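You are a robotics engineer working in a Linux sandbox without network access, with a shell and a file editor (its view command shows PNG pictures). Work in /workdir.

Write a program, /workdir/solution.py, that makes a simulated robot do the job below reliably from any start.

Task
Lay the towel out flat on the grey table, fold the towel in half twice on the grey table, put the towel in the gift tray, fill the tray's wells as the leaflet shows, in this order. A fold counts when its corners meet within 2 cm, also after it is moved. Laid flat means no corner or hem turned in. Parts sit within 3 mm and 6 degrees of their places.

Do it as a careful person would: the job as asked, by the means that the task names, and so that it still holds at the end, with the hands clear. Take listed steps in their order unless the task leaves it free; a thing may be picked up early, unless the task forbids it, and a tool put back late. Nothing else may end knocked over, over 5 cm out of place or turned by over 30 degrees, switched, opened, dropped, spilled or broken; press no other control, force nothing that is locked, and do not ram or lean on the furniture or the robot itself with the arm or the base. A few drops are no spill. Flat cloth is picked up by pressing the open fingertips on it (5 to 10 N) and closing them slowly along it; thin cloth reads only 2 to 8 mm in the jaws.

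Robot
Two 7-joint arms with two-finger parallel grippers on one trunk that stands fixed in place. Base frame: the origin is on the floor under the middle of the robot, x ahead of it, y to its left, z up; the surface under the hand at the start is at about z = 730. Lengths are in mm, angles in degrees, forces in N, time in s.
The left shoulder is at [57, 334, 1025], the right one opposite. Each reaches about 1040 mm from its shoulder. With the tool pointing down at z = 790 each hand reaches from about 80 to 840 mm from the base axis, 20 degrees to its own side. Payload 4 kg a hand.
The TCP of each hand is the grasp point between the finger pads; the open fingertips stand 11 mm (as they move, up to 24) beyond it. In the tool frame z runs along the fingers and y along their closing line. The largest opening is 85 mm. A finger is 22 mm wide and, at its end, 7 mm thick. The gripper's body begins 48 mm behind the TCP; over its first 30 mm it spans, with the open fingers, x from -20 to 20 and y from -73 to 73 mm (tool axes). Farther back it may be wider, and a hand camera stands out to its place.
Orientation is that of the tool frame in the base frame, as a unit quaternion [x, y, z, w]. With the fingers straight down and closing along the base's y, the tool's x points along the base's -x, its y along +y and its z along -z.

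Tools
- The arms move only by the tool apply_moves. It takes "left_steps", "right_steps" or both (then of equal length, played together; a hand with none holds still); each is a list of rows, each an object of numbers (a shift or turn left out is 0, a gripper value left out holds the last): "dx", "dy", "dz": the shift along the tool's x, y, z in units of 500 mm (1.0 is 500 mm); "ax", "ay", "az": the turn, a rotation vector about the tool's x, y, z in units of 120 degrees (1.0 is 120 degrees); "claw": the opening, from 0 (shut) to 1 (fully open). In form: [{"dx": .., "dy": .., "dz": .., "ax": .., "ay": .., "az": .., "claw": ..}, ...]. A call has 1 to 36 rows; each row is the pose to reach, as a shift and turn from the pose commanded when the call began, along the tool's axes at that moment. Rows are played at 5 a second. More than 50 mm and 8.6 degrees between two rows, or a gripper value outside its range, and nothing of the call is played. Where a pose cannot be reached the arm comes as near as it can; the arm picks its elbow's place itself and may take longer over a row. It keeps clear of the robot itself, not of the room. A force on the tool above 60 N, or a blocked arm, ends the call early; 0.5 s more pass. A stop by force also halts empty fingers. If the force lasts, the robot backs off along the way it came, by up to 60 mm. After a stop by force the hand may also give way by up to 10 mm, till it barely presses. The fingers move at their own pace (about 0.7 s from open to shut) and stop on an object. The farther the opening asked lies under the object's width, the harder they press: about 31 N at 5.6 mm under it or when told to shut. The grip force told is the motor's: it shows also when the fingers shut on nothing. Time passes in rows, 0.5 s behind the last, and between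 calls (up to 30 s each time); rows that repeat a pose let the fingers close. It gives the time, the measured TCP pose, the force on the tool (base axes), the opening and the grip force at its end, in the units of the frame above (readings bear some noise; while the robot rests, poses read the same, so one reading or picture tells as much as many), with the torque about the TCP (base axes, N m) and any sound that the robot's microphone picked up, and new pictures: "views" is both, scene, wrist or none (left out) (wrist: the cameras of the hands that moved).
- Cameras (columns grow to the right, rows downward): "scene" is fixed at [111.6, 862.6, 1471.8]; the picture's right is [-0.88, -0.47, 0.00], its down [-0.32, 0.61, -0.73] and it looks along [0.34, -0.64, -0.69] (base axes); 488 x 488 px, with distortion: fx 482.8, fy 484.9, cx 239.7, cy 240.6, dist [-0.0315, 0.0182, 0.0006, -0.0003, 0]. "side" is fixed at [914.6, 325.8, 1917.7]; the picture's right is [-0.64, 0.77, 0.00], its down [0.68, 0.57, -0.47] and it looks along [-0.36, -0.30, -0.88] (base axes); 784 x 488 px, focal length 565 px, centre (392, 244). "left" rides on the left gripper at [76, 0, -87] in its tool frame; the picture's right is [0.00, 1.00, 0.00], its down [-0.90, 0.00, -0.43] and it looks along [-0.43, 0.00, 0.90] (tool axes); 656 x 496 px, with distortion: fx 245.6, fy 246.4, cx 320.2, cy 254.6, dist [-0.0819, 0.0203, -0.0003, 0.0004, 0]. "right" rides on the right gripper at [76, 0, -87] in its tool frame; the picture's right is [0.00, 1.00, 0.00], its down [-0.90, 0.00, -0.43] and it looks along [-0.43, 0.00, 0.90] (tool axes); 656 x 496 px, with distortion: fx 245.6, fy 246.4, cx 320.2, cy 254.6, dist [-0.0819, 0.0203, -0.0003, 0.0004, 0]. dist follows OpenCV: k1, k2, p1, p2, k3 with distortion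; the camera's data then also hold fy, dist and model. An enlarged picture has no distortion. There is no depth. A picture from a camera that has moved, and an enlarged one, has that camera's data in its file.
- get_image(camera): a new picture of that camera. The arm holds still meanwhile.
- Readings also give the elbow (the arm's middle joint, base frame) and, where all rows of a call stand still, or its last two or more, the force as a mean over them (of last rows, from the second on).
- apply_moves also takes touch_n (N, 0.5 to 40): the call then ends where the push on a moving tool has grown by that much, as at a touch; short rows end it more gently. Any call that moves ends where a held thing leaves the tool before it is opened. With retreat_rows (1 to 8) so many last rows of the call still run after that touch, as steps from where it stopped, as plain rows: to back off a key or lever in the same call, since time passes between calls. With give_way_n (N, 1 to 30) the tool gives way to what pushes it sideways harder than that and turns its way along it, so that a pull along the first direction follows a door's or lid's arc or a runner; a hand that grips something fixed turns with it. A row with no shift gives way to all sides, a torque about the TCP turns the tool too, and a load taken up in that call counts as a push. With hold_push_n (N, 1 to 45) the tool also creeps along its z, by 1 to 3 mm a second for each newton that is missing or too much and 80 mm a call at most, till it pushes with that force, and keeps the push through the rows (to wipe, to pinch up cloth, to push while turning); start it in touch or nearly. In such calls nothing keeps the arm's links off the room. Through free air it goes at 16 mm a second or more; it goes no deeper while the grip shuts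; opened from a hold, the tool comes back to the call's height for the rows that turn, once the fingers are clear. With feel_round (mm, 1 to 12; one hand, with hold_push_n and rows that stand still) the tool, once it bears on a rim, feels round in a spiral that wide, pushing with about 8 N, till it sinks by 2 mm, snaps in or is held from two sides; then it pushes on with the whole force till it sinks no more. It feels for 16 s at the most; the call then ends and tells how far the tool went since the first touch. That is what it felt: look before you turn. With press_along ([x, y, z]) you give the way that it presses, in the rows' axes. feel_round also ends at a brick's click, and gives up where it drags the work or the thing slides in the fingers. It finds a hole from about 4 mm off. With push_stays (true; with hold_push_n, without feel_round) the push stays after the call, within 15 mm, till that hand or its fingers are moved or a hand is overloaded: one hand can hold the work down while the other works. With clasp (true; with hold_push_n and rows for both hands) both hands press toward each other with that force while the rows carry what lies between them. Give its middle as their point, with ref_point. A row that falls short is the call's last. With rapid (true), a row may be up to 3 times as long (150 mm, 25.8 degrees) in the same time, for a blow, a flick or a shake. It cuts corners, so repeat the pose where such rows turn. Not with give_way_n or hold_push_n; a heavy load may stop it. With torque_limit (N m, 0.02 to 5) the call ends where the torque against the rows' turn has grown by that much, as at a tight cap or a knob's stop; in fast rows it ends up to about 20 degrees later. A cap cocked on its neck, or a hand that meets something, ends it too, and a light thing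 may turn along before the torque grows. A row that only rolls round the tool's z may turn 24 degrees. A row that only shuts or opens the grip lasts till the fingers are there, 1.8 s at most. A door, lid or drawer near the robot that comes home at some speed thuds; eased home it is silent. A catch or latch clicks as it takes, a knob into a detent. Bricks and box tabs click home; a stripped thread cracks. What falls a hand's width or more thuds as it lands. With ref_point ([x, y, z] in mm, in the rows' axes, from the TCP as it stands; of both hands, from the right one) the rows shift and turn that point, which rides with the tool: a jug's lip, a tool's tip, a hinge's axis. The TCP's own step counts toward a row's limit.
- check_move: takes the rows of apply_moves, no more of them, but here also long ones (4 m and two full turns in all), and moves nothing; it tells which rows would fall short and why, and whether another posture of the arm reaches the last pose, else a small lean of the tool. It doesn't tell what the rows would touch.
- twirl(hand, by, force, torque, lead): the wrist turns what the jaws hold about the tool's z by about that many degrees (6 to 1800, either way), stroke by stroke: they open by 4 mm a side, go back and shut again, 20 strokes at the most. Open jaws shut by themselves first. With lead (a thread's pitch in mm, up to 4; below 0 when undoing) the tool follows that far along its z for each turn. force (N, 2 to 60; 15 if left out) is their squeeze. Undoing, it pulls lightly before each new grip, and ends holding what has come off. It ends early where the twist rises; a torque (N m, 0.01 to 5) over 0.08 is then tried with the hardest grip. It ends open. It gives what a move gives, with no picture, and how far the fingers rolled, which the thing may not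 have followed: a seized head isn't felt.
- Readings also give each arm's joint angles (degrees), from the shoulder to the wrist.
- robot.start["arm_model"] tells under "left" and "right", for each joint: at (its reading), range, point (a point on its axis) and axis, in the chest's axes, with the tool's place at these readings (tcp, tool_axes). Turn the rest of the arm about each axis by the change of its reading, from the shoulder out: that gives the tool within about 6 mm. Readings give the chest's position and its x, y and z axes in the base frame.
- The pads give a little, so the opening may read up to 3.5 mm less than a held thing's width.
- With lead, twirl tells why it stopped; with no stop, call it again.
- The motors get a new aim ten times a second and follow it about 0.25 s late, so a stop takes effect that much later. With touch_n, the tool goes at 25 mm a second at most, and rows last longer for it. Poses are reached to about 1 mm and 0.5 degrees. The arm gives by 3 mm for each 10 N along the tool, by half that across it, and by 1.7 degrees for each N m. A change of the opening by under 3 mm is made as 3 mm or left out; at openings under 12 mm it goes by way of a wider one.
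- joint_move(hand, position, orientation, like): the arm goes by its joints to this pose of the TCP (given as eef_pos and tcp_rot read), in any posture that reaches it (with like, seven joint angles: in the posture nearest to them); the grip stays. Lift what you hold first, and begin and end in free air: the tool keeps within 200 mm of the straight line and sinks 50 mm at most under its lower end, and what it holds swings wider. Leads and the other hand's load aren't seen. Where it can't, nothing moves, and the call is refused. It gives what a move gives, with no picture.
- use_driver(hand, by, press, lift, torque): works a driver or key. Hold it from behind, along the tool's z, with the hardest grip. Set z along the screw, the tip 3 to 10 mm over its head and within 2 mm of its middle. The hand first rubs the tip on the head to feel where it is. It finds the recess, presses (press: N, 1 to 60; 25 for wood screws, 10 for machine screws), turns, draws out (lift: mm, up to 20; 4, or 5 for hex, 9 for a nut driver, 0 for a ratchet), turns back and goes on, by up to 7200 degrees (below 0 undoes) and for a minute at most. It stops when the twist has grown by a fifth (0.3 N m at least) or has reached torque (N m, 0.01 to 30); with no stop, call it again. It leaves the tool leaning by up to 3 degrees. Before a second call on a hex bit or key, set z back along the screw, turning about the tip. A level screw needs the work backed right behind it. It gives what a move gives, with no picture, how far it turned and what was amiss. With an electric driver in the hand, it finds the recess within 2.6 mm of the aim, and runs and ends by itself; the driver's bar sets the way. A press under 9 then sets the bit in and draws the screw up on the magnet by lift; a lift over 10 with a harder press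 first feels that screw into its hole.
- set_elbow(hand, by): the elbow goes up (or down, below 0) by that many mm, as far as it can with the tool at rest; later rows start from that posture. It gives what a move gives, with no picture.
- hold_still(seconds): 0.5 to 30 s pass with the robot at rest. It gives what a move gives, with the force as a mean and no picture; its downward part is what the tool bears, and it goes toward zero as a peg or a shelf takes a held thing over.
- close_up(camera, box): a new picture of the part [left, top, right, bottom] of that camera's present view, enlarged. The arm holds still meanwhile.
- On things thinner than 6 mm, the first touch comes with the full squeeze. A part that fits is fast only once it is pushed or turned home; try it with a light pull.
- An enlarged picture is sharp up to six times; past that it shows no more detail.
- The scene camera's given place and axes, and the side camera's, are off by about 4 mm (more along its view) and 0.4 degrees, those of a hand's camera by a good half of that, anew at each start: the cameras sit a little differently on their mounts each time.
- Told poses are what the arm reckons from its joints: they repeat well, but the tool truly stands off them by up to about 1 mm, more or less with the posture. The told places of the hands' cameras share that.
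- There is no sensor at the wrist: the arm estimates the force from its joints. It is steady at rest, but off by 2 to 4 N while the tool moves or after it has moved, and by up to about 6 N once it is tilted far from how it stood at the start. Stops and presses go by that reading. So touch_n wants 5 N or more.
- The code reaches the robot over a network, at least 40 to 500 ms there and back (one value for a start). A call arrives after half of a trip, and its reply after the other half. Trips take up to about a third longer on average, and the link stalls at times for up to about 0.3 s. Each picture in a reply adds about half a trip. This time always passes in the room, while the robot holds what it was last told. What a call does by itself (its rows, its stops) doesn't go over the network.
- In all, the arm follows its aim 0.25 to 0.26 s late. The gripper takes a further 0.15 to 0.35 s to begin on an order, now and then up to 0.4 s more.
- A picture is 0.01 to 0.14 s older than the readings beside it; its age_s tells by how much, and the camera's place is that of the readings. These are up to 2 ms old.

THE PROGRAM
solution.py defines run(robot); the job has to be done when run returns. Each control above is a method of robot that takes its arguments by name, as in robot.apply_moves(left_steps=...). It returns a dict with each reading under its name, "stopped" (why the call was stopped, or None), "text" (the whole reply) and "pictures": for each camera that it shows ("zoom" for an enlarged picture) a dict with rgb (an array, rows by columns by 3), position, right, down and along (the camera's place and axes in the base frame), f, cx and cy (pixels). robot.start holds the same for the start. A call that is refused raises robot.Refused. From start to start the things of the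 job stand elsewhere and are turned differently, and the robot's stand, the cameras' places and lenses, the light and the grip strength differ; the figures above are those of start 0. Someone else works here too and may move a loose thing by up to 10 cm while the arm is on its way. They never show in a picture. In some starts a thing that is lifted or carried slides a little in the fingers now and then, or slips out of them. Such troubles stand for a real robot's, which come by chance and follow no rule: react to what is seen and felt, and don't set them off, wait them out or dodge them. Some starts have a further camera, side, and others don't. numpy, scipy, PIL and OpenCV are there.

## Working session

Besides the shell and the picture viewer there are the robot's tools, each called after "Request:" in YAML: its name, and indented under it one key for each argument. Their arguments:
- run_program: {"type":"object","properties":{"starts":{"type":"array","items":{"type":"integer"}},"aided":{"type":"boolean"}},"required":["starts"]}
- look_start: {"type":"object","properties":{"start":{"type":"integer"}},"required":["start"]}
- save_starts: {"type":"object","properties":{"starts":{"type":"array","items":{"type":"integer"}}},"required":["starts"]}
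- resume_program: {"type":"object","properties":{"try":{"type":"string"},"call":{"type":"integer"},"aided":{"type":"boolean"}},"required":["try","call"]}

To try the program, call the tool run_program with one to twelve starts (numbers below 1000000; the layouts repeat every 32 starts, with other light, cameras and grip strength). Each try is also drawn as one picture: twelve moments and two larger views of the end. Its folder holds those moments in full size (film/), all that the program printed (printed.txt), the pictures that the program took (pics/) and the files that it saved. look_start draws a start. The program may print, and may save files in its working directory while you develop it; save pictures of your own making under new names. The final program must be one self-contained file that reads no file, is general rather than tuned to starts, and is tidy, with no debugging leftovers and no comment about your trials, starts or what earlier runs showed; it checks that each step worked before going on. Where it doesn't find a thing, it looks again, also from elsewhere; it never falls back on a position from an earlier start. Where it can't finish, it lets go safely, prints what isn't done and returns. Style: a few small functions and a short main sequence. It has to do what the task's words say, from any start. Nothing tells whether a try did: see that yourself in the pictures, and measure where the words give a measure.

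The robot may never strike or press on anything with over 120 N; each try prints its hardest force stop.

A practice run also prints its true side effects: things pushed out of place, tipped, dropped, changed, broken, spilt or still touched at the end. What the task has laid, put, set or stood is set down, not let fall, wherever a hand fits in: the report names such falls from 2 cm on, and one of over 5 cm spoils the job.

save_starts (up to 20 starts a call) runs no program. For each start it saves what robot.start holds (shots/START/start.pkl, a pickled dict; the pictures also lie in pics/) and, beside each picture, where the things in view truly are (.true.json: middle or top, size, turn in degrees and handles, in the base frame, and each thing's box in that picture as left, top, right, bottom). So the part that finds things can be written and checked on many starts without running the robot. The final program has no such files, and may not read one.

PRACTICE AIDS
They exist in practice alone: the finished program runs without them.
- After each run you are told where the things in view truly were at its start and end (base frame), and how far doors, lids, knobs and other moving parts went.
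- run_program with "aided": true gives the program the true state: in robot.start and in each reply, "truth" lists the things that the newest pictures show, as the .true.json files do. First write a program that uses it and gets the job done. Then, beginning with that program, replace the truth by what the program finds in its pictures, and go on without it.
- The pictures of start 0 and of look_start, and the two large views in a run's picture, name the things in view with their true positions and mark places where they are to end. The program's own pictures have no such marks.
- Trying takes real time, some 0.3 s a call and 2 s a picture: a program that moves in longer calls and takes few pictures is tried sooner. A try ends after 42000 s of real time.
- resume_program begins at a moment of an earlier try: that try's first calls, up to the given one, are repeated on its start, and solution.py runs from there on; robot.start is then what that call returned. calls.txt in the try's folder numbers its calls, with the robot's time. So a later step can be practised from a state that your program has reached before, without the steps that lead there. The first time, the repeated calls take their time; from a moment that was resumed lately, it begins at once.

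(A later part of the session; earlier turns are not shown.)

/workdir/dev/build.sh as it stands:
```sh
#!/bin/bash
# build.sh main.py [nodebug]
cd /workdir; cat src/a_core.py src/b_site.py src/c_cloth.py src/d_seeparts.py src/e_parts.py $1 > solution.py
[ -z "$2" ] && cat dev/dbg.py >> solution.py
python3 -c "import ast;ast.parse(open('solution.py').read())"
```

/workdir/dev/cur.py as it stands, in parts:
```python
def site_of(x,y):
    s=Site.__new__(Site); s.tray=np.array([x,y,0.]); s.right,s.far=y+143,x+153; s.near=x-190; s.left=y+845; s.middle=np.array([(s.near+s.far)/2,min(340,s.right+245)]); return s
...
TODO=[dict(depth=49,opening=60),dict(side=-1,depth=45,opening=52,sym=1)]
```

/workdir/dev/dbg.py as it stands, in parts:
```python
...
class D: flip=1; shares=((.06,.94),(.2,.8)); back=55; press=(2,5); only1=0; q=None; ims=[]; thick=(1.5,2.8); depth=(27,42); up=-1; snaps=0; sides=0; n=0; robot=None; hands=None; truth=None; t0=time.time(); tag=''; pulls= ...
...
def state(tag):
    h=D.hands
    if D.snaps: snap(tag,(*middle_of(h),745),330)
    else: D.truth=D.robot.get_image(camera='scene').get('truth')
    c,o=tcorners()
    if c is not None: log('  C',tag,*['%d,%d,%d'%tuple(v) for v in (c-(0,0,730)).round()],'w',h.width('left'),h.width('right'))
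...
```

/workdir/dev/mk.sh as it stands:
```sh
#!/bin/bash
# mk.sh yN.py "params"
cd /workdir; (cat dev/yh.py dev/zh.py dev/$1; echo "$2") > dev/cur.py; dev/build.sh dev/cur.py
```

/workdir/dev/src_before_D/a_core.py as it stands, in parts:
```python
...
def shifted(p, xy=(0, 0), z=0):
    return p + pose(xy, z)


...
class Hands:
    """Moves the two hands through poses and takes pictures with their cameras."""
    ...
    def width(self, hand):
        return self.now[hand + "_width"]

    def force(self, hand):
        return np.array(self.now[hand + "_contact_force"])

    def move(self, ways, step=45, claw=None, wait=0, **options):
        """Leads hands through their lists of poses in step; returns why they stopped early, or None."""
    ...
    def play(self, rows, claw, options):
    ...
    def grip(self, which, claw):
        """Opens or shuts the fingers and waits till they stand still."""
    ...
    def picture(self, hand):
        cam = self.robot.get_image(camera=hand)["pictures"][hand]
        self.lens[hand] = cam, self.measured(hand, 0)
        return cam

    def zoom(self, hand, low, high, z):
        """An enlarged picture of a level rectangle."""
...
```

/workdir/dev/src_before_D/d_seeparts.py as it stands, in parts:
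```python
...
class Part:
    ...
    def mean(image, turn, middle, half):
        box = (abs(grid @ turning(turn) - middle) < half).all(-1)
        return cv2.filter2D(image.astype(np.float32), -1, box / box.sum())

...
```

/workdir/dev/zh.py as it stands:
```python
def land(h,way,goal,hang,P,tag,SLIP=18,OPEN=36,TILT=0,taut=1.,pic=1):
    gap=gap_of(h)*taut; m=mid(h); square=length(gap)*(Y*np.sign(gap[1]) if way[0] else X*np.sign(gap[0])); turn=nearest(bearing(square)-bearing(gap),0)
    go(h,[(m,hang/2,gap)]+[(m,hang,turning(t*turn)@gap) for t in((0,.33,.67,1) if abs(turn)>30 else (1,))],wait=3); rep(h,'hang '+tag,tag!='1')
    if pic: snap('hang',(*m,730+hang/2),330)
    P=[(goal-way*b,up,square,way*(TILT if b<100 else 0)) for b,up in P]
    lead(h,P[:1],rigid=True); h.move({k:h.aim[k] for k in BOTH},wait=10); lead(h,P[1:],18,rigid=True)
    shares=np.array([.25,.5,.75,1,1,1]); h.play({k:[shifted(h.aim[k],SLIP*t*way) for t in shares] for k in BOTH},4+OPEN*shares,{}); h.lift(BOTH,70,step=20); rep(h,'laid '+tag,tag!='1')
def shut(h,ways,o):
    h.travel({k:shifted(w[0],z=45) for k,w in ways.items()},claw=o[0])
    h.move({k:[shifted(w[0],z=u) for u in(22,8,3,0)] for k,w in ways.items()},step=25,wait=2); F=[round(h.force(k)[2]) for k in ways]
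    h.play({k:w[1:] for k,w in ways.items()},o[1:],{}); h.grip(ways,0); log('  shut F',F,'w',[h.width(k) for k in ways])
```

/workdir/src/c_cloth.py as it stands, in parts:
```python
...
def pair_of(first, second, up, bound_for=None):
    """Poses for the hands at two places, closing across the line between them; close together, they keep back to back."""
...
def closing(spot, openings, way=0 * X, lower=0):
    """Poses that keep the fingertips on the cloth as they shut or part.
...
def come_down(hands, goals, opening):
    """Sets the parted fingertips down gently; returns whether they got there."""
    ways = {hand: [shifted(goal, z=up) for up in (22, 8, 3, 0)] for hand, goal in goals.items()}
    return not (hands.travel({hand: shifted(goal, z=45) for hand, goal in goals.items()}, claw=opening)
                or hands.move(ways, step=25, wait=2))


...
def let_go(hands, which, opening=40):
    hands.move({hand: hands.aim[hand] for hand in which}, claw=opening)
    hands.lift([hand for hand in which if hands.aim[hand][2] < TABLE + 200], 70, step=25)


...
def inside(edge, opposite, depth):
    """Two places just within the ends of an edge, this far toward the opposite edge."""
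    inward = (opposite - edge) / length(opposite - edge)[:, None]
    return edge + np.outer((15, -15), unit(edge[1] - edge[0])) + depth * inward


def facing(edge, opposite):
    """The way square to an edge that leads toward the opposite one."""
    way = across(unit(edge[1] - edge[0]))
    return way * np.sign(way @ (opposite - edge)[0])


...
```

View /workdir/dev/m.jpg

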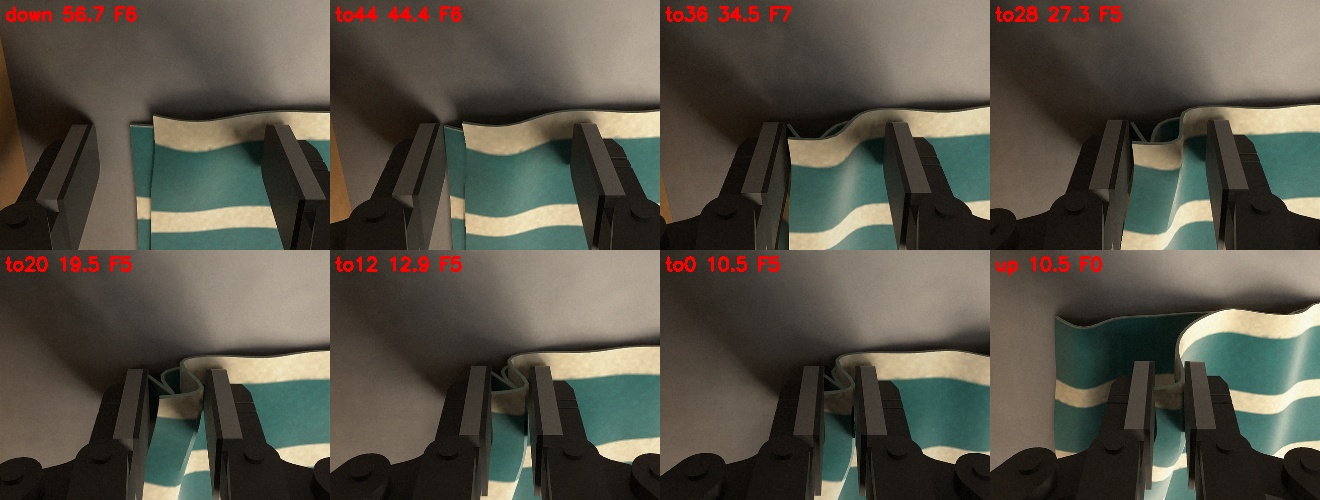

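```bash
cd /workdir; cat > dev/s2.py <<'E'
def jaw(h,n,tag,p=None):
    if n not in h.lens: h.picture(n)
    p=h.aim[n][:3] if p is None else p; cam=h.zoom(n,p[:2]-(30,50),p[:2]+(15,50),p[2]+8); im=cv2.resize(cam['rgb'][...,::-1],(330,250))
    cv2.putText(im,'%s %.1f F%d'%(tag,h.width(n),h.force(n)[2]),(5,20),0,.6,(0,0,255),2); D.ims.append(im)
    k=-len(D.ims)%4; cv2.imwrite('m.jpg',np.vstack([np.hstack(r) for r in np.reshape(D.ims+[im*0]*k,(-1,4,250,330,3))]))
def trial(h,side=1,depth=42,opening=56,up=-1,low=2.8,rise=0,rat=18,sym=0,stages=(32,0),dx=0):
    q=np.array(Q,float); edge,goal=q[np.array([[0,1],[3,2]])][::side]; way=facing(edge,goal)
    sp=pair_of(*(inside(edge,goal,depth)+[[dx,0],[0,0]]),up,goal.mean(0)); n,f=sorted(sp,key=lambda k:sp[k][0])
    o=np.linspace(opening,0,opening//4+1); w=[shifted(p,z=rise*np.clip((rat-g)/8,0,1)) for p,g in zip(closing(sp[n],o,way*(1-sym),low*(1-sym)),o)]
    come_down(h,{n:w[0]},opening); jaw(h,n,'down'); k=1
    for upto in stages:
        j=int((o>=upto).sum()); h.play({n:w[k:j]+w[j-1:j]},[*o[k:j],o[j-1]],{}); k=j
        if not upto: h.grip([n],0)
        jaw(h,n,'to%d'%upto)
    p=h.aim[n]; h.move({n:shifted(p,12*way,35)},step=10,wait=1); jaw(h,n,'up'); state('up')
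    h.move({n:shifted(p,z=3)},step=10); let_go(h,[n],56)
def run(robot):
    h=Hands(robot); site=site_of(*SITE); D.folding=1; D.ims=[]
    for t in TODO: trial(h,**t)
SITE=(525,-125);Q=[[424, 55], [635, 58], [632, 357], [424, 359]]
E
dev/mk.sh s2.py "TODO=[dict(depth=49,opening=60),dict(side=-1,depth=45,opening=52,sym=1)]"
```

```text
(no output)
```

Request:
resume_program:
  try: "118_start34"
  call: 120
  aided: true

```text
start 34: the program ran to its end; ended at 273 s after 29 calls; force stops 0; side effects: none; picture: runs/120_start34/film.png
truly, at the start (base frame, mm): towel middle [548.0, 311.0, 758.0], its own corners [[507.0, 412.0, 740.0], [512.0, 295.0, 731.0], [506.0, 214.0, 732.0], [636.0, 366.0, 735.0]], 18% lying open; grey table top [665.0, 205.0, 730.0], turned -90.0 degrees; gift tray top [525.0, -99.0, 735.0], turned -90.0 degrees; cedar block middle [736.0, 401.0, 752.0], turned -174.0 degrees; cedar block middle [609.0, 543.0, 752.0], turned 125.0 degrees; soap bar middle [431.0, 669.0, 752.0], turned -126.0 degrees; teal mending spool middle [667.0, 510.0, 753.0], turned 28.0 degrees; yellow mending spool middle [651.0, 598.0, 753.0], turned 160.0 degrees; cream mending spool middle [449.0, 567.0, 753.0], turned 78.0 degrees; gift tray middle [525.0, -125.0, 745.0], turned -90.0 degrees
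truly, at the end (base frame, mm): towel middle [513.0, 205.0, 733.0], its own corners [[413.0, 338.0, 737.0], [414.0, 330.0, 731.0], [416.0, 74.0, 731.0], [414.0, 70.0, 735.0]], 48% lying open; grey table top [665.0, 205.0, 730.0], turned -90.0 degrees; gift tray top [525.0, -99.0, 735.0], turned -90.0 degrees; cedar block middle [385.0, 605.0, 752.0], turned -141.0 degrees; cedar block middle [624.0, 680.0, 752.0], turned 135.0 degrees; soap bar middle [431.0, 669.0, 752.0], turned -126.0 degrees; teal mending spool middle [564.0, 620.0, 753.0], turned 40.0 degrees; yellow mending spool middle [651.0, 598.0, 753.0], turned 160.0 degrees; cream mending spool middle [475.0, 605.0, 753.0], turned 81.0 degrees
```

```bash
cd /workdir; d=$(ls -d runs/* | tail -1); cat $d/log.txt; cp $d/m.jpg dev/m1.jpg; dev/mk.sh s2.py "TODO=[dict(depth=45,opening=52,sym=1),dict(side=-1,depth=44,opening=56)]"
```

```text
  252   C up 421,354,3 425,349,2 431,116,37 427,114,48 w 60.3 3.6
  269   C up 417,308,44 417,304,35 416,74,1 414,70,5 w 52.5 3.6
  273 END real 78
```

Request:
resume_program:
  try: "118_start34"
  call: 120
  aided: true

```text
start 34: the program ran to its end; ended at 260 s after 19 calls; force stops 0; side effects: none; picture: runs/121_start34/film.png
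truly, at the start (base frame, mm): towel middle [548.0, 311.0, 758.0], its own corners [[507.0, 412.0, 740.0], [512.0, 295.0, 731.0], [506.0, 214.0, 732.0], [636.0, 366.0, 735.0]], 18% lying open; grey table top [665.0, 205.0, 730.0], turned -90.0 degrees; gift tray top [525.0, -99.0, 735.0], turned -90.0 degrees; cedar block middle [736.0, 401.0, 752.0], turned -174.0 degrees; cedar block middle [609.0, 543.0, 752.0], turned 125.0 degrees; soap bar middle [431.0, 669.0, 752.0], turned -126.0 degrees; teal mending spool middle [667.0, 510.0, 753.0], turned 28.0 degrees; yellow mending spool middle [651.0, 598.0, 753.0], turned 160.0 degrees; cream mending spool middle [449.0, 567.0, 753.0], turned 78.0 degrees; gift tray middle [525.0, -125.0, 745.0], turned -90.0 degrees
truly, at the end (base frame, mm): towel middle [521.0, 198.0, 733.0], its own corners [[408.0, 336.0, 733.0], [415.0, 334.0, 732.0], [430.0, 60.0, 731.0], [426.0, 67.0, 736.0]], 49% lying open; grey table top [665.0, 205.0, 730.0], turned -90.0 degrees; gift tray top [525.0, -99.0, 735.0], turned -90.0 degrees; cedar block middle [385.0, 605.0, 752.0], turned -141.0 degrees; cedar block middle [624.0, 680.0, 752.0], turned 135.0 degrees; soap bar middle [431.0, 669.0, 752.0], turned -126.0 degrees; teal mending spool middle [564.0, 620.0, 753.0], turned 40.0 degrees; yellow mending spool middle [651.0, 598.0, 753.0], turned 160.0 degrees; cream mending spool middle [475.0, 605.0, 753.0], turned 81.0 degrees
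```

```bash
cd /workdir; d=$(ls -d runs/* | tail -1); cat $d/log.txt; python3 -c "
import cv2,numpy as np
cv2.imwrite('dev/m.jpg',np.vstack([cv2.imread('dev/m1.jpg'),cv2.imread('$d/m.jpg')]))"
```

```text
  253   C up 408,336,3 415,334,2 427,102,5 427,103,22 w 52.5 10.5
  260   SHORT r [439, 343, 769, -1, 12, -3] at [439, 344, 802, -1] l [380, 763, 1020, 180, 0, 0] at [381, 763, 1020, 180] n: row 9 (row 9: joint 4 at its end (1 is at the shoulder); short by 29.0 mm and 4.0 degrees) left joints allow a turn about the tool's z of: [150.0, -250.0] right joints allow a turn about the tool's
  260 CRASH Refused('row 1 steps farther than a row can; nothing moved') [('play', 252), ('g', 1469), ('call', 68), ('_answer', 54)]
  260 END real 41
```

View /workdir/dev/m.jpg

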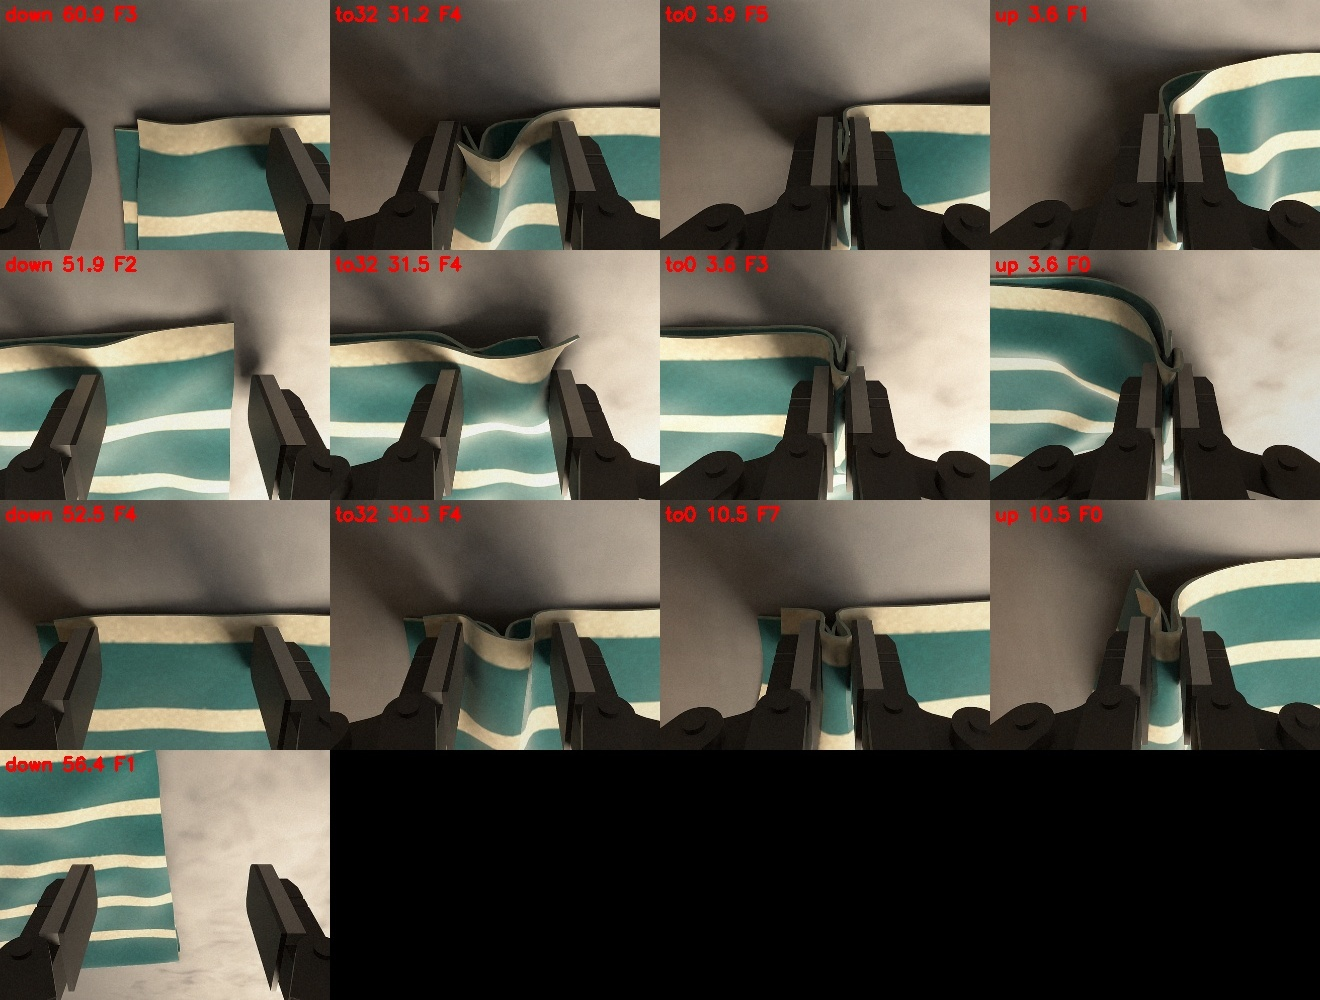

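```bash
cd /workdir; wc -l src/*; cat src/a_core.py
```

```text
  325 src/a_core.py
  118 src/b_site.py
  511 src/c_cloth.py
  143 src/d_seeparts.py
  289 src/e_parts.py
   33 src/f_main.py
 1419 total
"""Lays the towel out, folds it twice, puts it in the gift tray and fills the tray's wells.

Lengths are in mm and angles in degrees, in the base frame. A pose is the array
[x, y, z, yaw, lean along x, lean along y] of a hand whose fingers point down; its
place is that of the shut fingertips.
"""
import itertools

import cv2
import numpy as np
from scipy import ndimage, optimize
from scipy.spatial.transform import Rotation

BOTH = ("left", "right")
OTHER = {"left": "right", "right": "left"}
SIDE = {"left": 1, "right": -1}
SHOULDER = {"left": np.array([57, 334, 1025]), "right": np.array([57, -334, 1025])}
REACH = (265, 722)           # from the shoulder to the wrist's middle
UPPER_ARM, FOREARM, WRIST_BEND = 420, 314, 113
TIP = 24.5                   # from the TCP to the shut fingertips
WRIST = 310 + TIP            # from the wrist's middle to the shut fingertips
CAMERA = (76, 87 + TIP)      # a hand's camera stands this far beside and behind them
FINGER = ((13, (41, 52), 100), (15, (41, 72), 62), (21, (41, 76), 45))   # half width, y span, z from the camera
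ELBOW_UP = [0, 20, 0, 80, 0, 80, 0]
TABLE = 730
X, Y = np.array([1., 0.]), np.array([0., 1.])


class Failed(Exception):
    """A step did not work out."""


# ---------------------------------------------------------------- geometry

def unit(v):
    return np.asarray(v, float) / max(np.linalg.norm(v), 1e-9)


def length(v):
    return np.linalg.norm(v, axis=-1)


def heading(angle):
    return np.array([np.cos(np.radians(angle)), np.sin(np.radians(angle))])


def bearing(v):
    return np.degrees(np.arctan2(v[1], v[0]))


def across(v):
    return np.array([-v[1], v[0]])


def turning(angle):
    return np.array([heading(angle), heading(angle + 90)]).T


def nearest(angle, to, period=360):
    """The angle, less whole periods, that is nearest to another."""
    return to + (angle - to + period / 2) % period - period / 2


def pose(xy, z, yaw=0., lean=(0., 0.)):
    return np.array([xy[0], xy[1], z, yaw, lean[0], lean[1]], float)


def shifted(p, xy=(0, 0), z=0):
    return p + pose(xy, z)


def leaning(lean):
    return Rotation.from_rotvec([lean[1], -lean[0], 0], degrees=True)


def axes(p):
    """The tool's x, y and z at a pose, as columns."""
    turn = leaning(p[4:]) * Rotation.from_euler("z", p[3], degrees=True)
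    return turn.as_matrix() @ np.diag([-1., 1., -1.])


def reaches(hand, p):
    """Whether the arm gets to a pose with its elbow up and its wrist not bent to the limit."""
    wrist = p[:3] - WRIST * axes(p)[:, 2] - SHOULDER[hand]
    out, far = length(wrist[:2]), length(wrist)
    if out < REACH[0] or far > REACH[1]:
        return False
    slope = np.arctan2(wrist[2], out) - np.arccos((FOREARM ** 2 + far ** 2 - UPPER_ARM ** 2) / (2 * FOREARM * far))
    return np.append(np.cos(slope) * unit(wrist[:2]), np.sin(slope)) @ axes(p)[:, 2] > np.cos(np.radians(WRIST_BEND))


def in_reach(hand, p, way=None):
    """The pose, leaning no more than the arm needs to get there (along a given way, or radially)."""
    way = unit(p[:2] - SHOULDER[hand][:2]) if way is None else way
    leans = (p + pose((0, 0), 0, 0, way * angle) for angle in sorted(range(-44, 45, 2), key=abs))
    return next((q for q in leans if reaches(hand, q)), p)


def easy_yaw(hand, xy):
    """The yaw in the middle of the wrist's range, with the camera facing away from the shoulder."""
    return bearing(np.subtract(xy[:2], SHOULDER[hand][:2])) + 180 * SIDE[hand]


def maximise(score, start, step):
    options = {"initial_simplex": np.vstack([start, start + step * np.eye(len(start))]), "xatol": .02, "maxfev": 400}
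    return optimize.minimize(lambda v: -score(v), start, method="Nelder-Mead", options=options).x


# ---------------------------------------------------------------- pictures

def project(cam, points):
    """Pixels of points in a picture."""
    v = np.asarray(points, float) - cam["position"]
    depth = np.maximum(v @ cam["along"], 1)
    x, y = v @ cam["right"] / depth, v @ cam["down"] / depth
    k1, k2 = cam.get("dist", (0, 0))[:2]
    r2 = x * x + y * y
    gain = 1 + k1 * r2 + k2 * r2 * r2
    return np.stack([cam["cx"] + cam["f"] * gain * x, cam["cy"] + cam.get("fy", cam["f"]) * gain * y], -1)


def shades(cam, image, xy, z):
    """Values of an image made from a picture, at places on a level plane."""
    pixel = project(cam, np.column_stack([xy, np.broadcast_to(z, len(xy))]))
    return ndimage.map_coordinates(image, pixel.T[::-1], order=1, mode="nearest")


def past_fingers(cam):
    """The pixels of a hand's picture that its open fingers leave free."""
    free = np.ones(cam["rgb"].shape[:2], np.uint8)
    tool = np.array([[0, -.9, -.43], [1, 0, 0], [0, -.43, .9]]) @ [cam["right"], cam["down"], cam["along"]]
    for side in (1, -1):
        finger = [(x * half - CAMERA[0], y * side, z) for half, ys, z in FINGER for x in (1, -1) for y in ys]
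        cv2.fillConvexPoly(free, cv2.convexHull(project(cam, cam["position"] + finger @ tool).astype(np.int32)), 0)
    return free


class Plan:
    """A picture as seen from straight above on a level plane; columns run along x, rows along y."""

    def __init__(self, cam, low, high, z, scale=1.):
        self.cam, self.low, self.z, self.scale = cam, np.asarray(low, float), z, scale
        x, y = np.meshgrid(*(np.arange(a, b, 1 / scale) for a, b in zip(low, high)))
        self.xy = np.dstack([x, y])
        pixel = project(cam, np.dstack([x, y, np.full_like(x, z)])).astype(np.float32)
        self.rgb = cv2.remap(cam["rgb"], pixel, None, cv2.INTER_LINEAR, borderMode=cv2.BORDER_REPLICATE)
        self.seen = cv2.remap(past_fingers(cam), pixel, None, cv2.INTER_NEAREST) > 0

    def places(self, pixels):
        return self.low + np.reshape(pixels, (-1, 2)) / self.scale

    def shows_whole(self, patch):
        return not (morph(np.pad(patch, 1), cv2.MORPH_DILATE, 2) & ~np.pad(self.seen, 1)).any()

    def at(self, image, xy):
        """Values of an image of this plan at places."""
        pixel = (np.asarray(xy) - self.low) * self.scale
        return ndimage.map_coordinates(image.astype(np.float32), [pixel[..., 1], pixel[..., 0]], order=1)


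def tints(rgb, grey=None):
    """Log brightness, and the log of red and blue over green, all against the table's grey."""
    r, g, b = np.moveaxis(np.log(blurred(rgb, .8) + 6), -1, 0)
    maps = np.array([g, r - g, b - g])
    if grey is None:
        grey = (abs(maps[1]) < .3) & (abs(maps[2]) < .3) & (g > np.log(50))
    return maps - np.median(maps[:, grey], axis=1)[:, None, None]


def blurred(image, sigma):
    return cv2.GaussianBlur(image.astype(np.float32), (0, 0), sigma)


def disc(radius):
    return cv2.getStructuringElement(cv2.MORPH_ELLIPSE, (2 * int(radius) + 1,) * 2)


def morph(image, operation, radius):
    if image.dtype == bool:
        return cv2.morphologyEx(image.astype(np.uint8), operation, disc(radius)) > 0
    return cv2.morphologyEx(image, operation, disc(radius))


def blobs(mask, least=1):
    """The connected patches of a mask, largest first."""
    count, labels, stats, _ = cv2.connectedComponentsWithStats(mask.astype(np.uint8))
    order = sorted(range(1, count), key=lambda i: -stats[i, cv2.CC_STAT_AREA])
    return [labels == i for i in order[:12] if stats[i, cv2.CC_STAT_AREA] >= least]


def outline(mask):
    found, _ = cv2.findContours(mask.astype(np.uint8), cv2.RETR_EXTERNAL, cv2.CHAIN_APPROX_NONE)
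    return max(found, key=cv2.contourArea)[:, 0]


# ---------------------------------------------------------------- the robot

class Hands:
    """Moves the two hands through poses and takes pictures with their cameras."""

    def __init__(self, robot):
        self.robot, self.now = robot, robot.start
        self.aim, self.lens = {}, {}
        for hand in BOTH:
            wrist_turn = SIDE[hand] * self.now[hand + "_joint angles"][6]
            self.aim[hand] = self.measured(hand, easy_yaw(hand, self.now[hand + "_eef_pos"]) - wrist_turn)

    def untwist(self):
        """Brings arms whose shoulders have wound backward into the usual posture."""
        for hand in BOTH:
            swing, bend = self.now[hand + "_joint angles"][:2]
            if bend < 0 or abs(swing) > 110:
                self.lift([hand], max(1, TABLE + 340 - self.aim[hand][2]))
                place = [400, float(np.clip(self.aim[hand][1] * SIDE[hand], 300, 650) * SIDE[hand]), TABLE + 380]
                try:
                    self.now = self.robot.joint_move(hand=hand, position=place, orientation=[1, 0, 0, 0], like=ELBOW_UP)
                except self.robot.Refused as refusal:
                    print(f"The {hand} arm keeps its posture: {refusal}")
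                self.aim[hand] = self.measured(hand, 180 * SIDE[hand])

    def measured(self, hand, near_yaw):
        turn = Rotation.from_quat(self.now[hand + "_tcp_rot"])
        z = turn.apply([0, 0, 1])
        lean = unit(z[:2]) * np.degrees(np.arccos(np.clip(-z[2], -1, 1)))
        yaw = bearing((leaning(lean).inv() * turn).apply([-1, 0, 0]))
        return np.array([*(self.now[hand + "_eef_pos"] + TIP * z), nearest(yaw, near_yaw), *lean])

    def width(self, hand):
        return self.now[hand + "_width"]

    def force(self, hand):
        return np.array(self.now[hand + "_contact_force"])

    def move(self, ways, step=45, claw=None, wait=0, **options):
        """Leads hands through their lists of poses in step; returns why they stopped early, or None."""
        ways = {hand: np.vstack([self.aim[hand], way]) for hand, way in ways.items()}
        rows = {hand: [] for hand in ways}
        for k in range(1, max(map(len, ways.values()), default=0)):
            legs = [way[k] - way[k - 1] for way in ways.values()]
            count = max(max(length(d[:3]) / step, length(d[3:]) / 8) for d in legs)
            for hand, way in ways.items():
                rows[hand] += list(np.linspace(way[k - 1], way[k], max(1, int(np.ceil(count))) + 1)[1:])
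        rows = {hand: part + part[-1:] * wait for hand, part in rows.items()}
        for first in range(0, max(map(len, rows.values()), default=0), 36):
            stopped = self.play({hand: part[first:first + 36] for hand, part in rows.items()}, claw, options)
            if stopped:
                return stopped

    def play(self, rows, claw, options):
        steps = {hand + "_steps": [self.row(hand, p, opening) for p, opening in zip(part, np.broadcast_to(claw, len(part)))]
                 for hand, part in rows.items()}
        self.now = self.robot.apply_moves(**steps, **options)
        reached = {hand: self.measured(hand, (self.aim[hand][3] + part[-1][3]) / 2) for hand, part in rows.items()}
        off = [reached[hand] - part[-1] for hand, part in rows.items()]
        short = any(length(d[:3]) > 12 or length(d[3:]) > 4 for d in off)
        astray = self.now["stopped"] or short or "hold_push_n" in options
        self.aim.update(reached if astray else {hand: part[-1] for hand, part in rows.items()})
        return self.now["stopped"] or ("fell short" if short else None)

    def row(self, hand, p, claw):
        frame = axes(self.aim[hand])
        shift = frame.T @ (p[:3] - self.aim[hand][:3] - TIP * (axes(p) - frame)[:, 2]) / 500
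        turn = Rotation.from_matrix(frame.T @ axes(p)).as_rotvec(degrees=True) / 120
        row = dict(zip(("dx", "dy", "dz", "ax", "ay", "az"), map(float, [*shift, *turn])))
        return row if claw is None else {**row, "claw": min(1., float(claw) / 85)}

    def grip(self, which, claw):
        """Opens or shuts the fingers and waits till they stand still."""
        self.move({hand: self.aim[hand] for hand in which}, claw=claw, wait=3)
        for _ in range(3):
            before = [self.width(hand) for hand in which]
            if all(abs(width - claw) < 4 for width in before):
                return
            self.move({hand: self.aim[hand] for hand in which})
            if np.allclose(before, [self.width(hand) for hand in which], atol=.5):
                return

    def lift(self, which, by, **options):
        return self.move({hand: in_reach(hand, shifted(self.aim[hand], z=by)) for hand in which}, **options)

    def out_of_way(self, hand, y):
        """The goal, if it needs one, that takes the other hand clear of a hand at this y."""
        other = OTHER[hand]
        aside = in_reach(other, pose((380, y + 420 * SIDE[other]), TABLE + 290, 180 * SIDE[other]))
        return {other: aside} if (self.aim[other][1] - y) * SIDE[other] < 380 else {}

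    def travel(self, goals, height=TABLE + 110, claw=None):
        """Up to a safe height, over to the goals and down to them; a hand with no goal stands aside."""
        if len(goals) == 1:
            (hand, goal), = goals.items()
            goals = {**goals, **self.out_of_way(hand, goal[1])}
        ways = {}
        for hand, goal in goals.items():
            start = self.aim[hand]
            ways[hand] = [in_reach(hand, shifted(start, z=max(0, height - start[2]))),
                          in_reach(hand, shifted(goal, z=max(0, height - goal[2]))), goal]
        return self.move(ways, claw=claw)

    def look(self, hand, low, high, height, z=TABLE, turn=0):
        """An enlarged picture of a rectangle from a camera this high above the table."""
        self.untwist()
        yaw = 180 * SIDE[hand] + turn
        xy = np.add(low, high) / 2 + (CAMERA[0] - .15 * height) * heading(yaw)
        self.travel({hand: in_reach(hand, pose(xy, TABLE + height - CAMERA[1], yaw))}, claw=85)
        return self.zoom(hand, low, high, z)

    def picture(self, hand):
        cam = self.robot.get_image(camera=hand)["pictures"][hand]
        self.lens[hand] = cam, self.measured(hand, 0)
        return cam

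    def zoom(self, hand, low, high, z):
        """An enlarged picture of a level rectangle."""
        if hand not in self.lens:
            self.picture(hand)
        cam, then = self.lens[hand]
        here = self.measured(hand, 0)
        corners = np.array([[x, y, z] for x in (low[0], high[0]) for y in (low[1], high[1])])
        pixels = project(cam, (corners - here[:3]) @ axes(here) @ axes(then).T + then[:3])
        size = np.array(cam["rgb"].shape[1::-1])
        half = size * min(.5, max(np.ptp(pixels, axis=0) / size) / 2)
        middle = np.clip((pixels.min(0) + pixels.max(0)) / 2, half, size - half)
        box = [int(v) for v in (*(middle - half), *(middle + half))]
        return self.robot.close_up(camera=hand, box=box)["pictures"]["zoom"]
```

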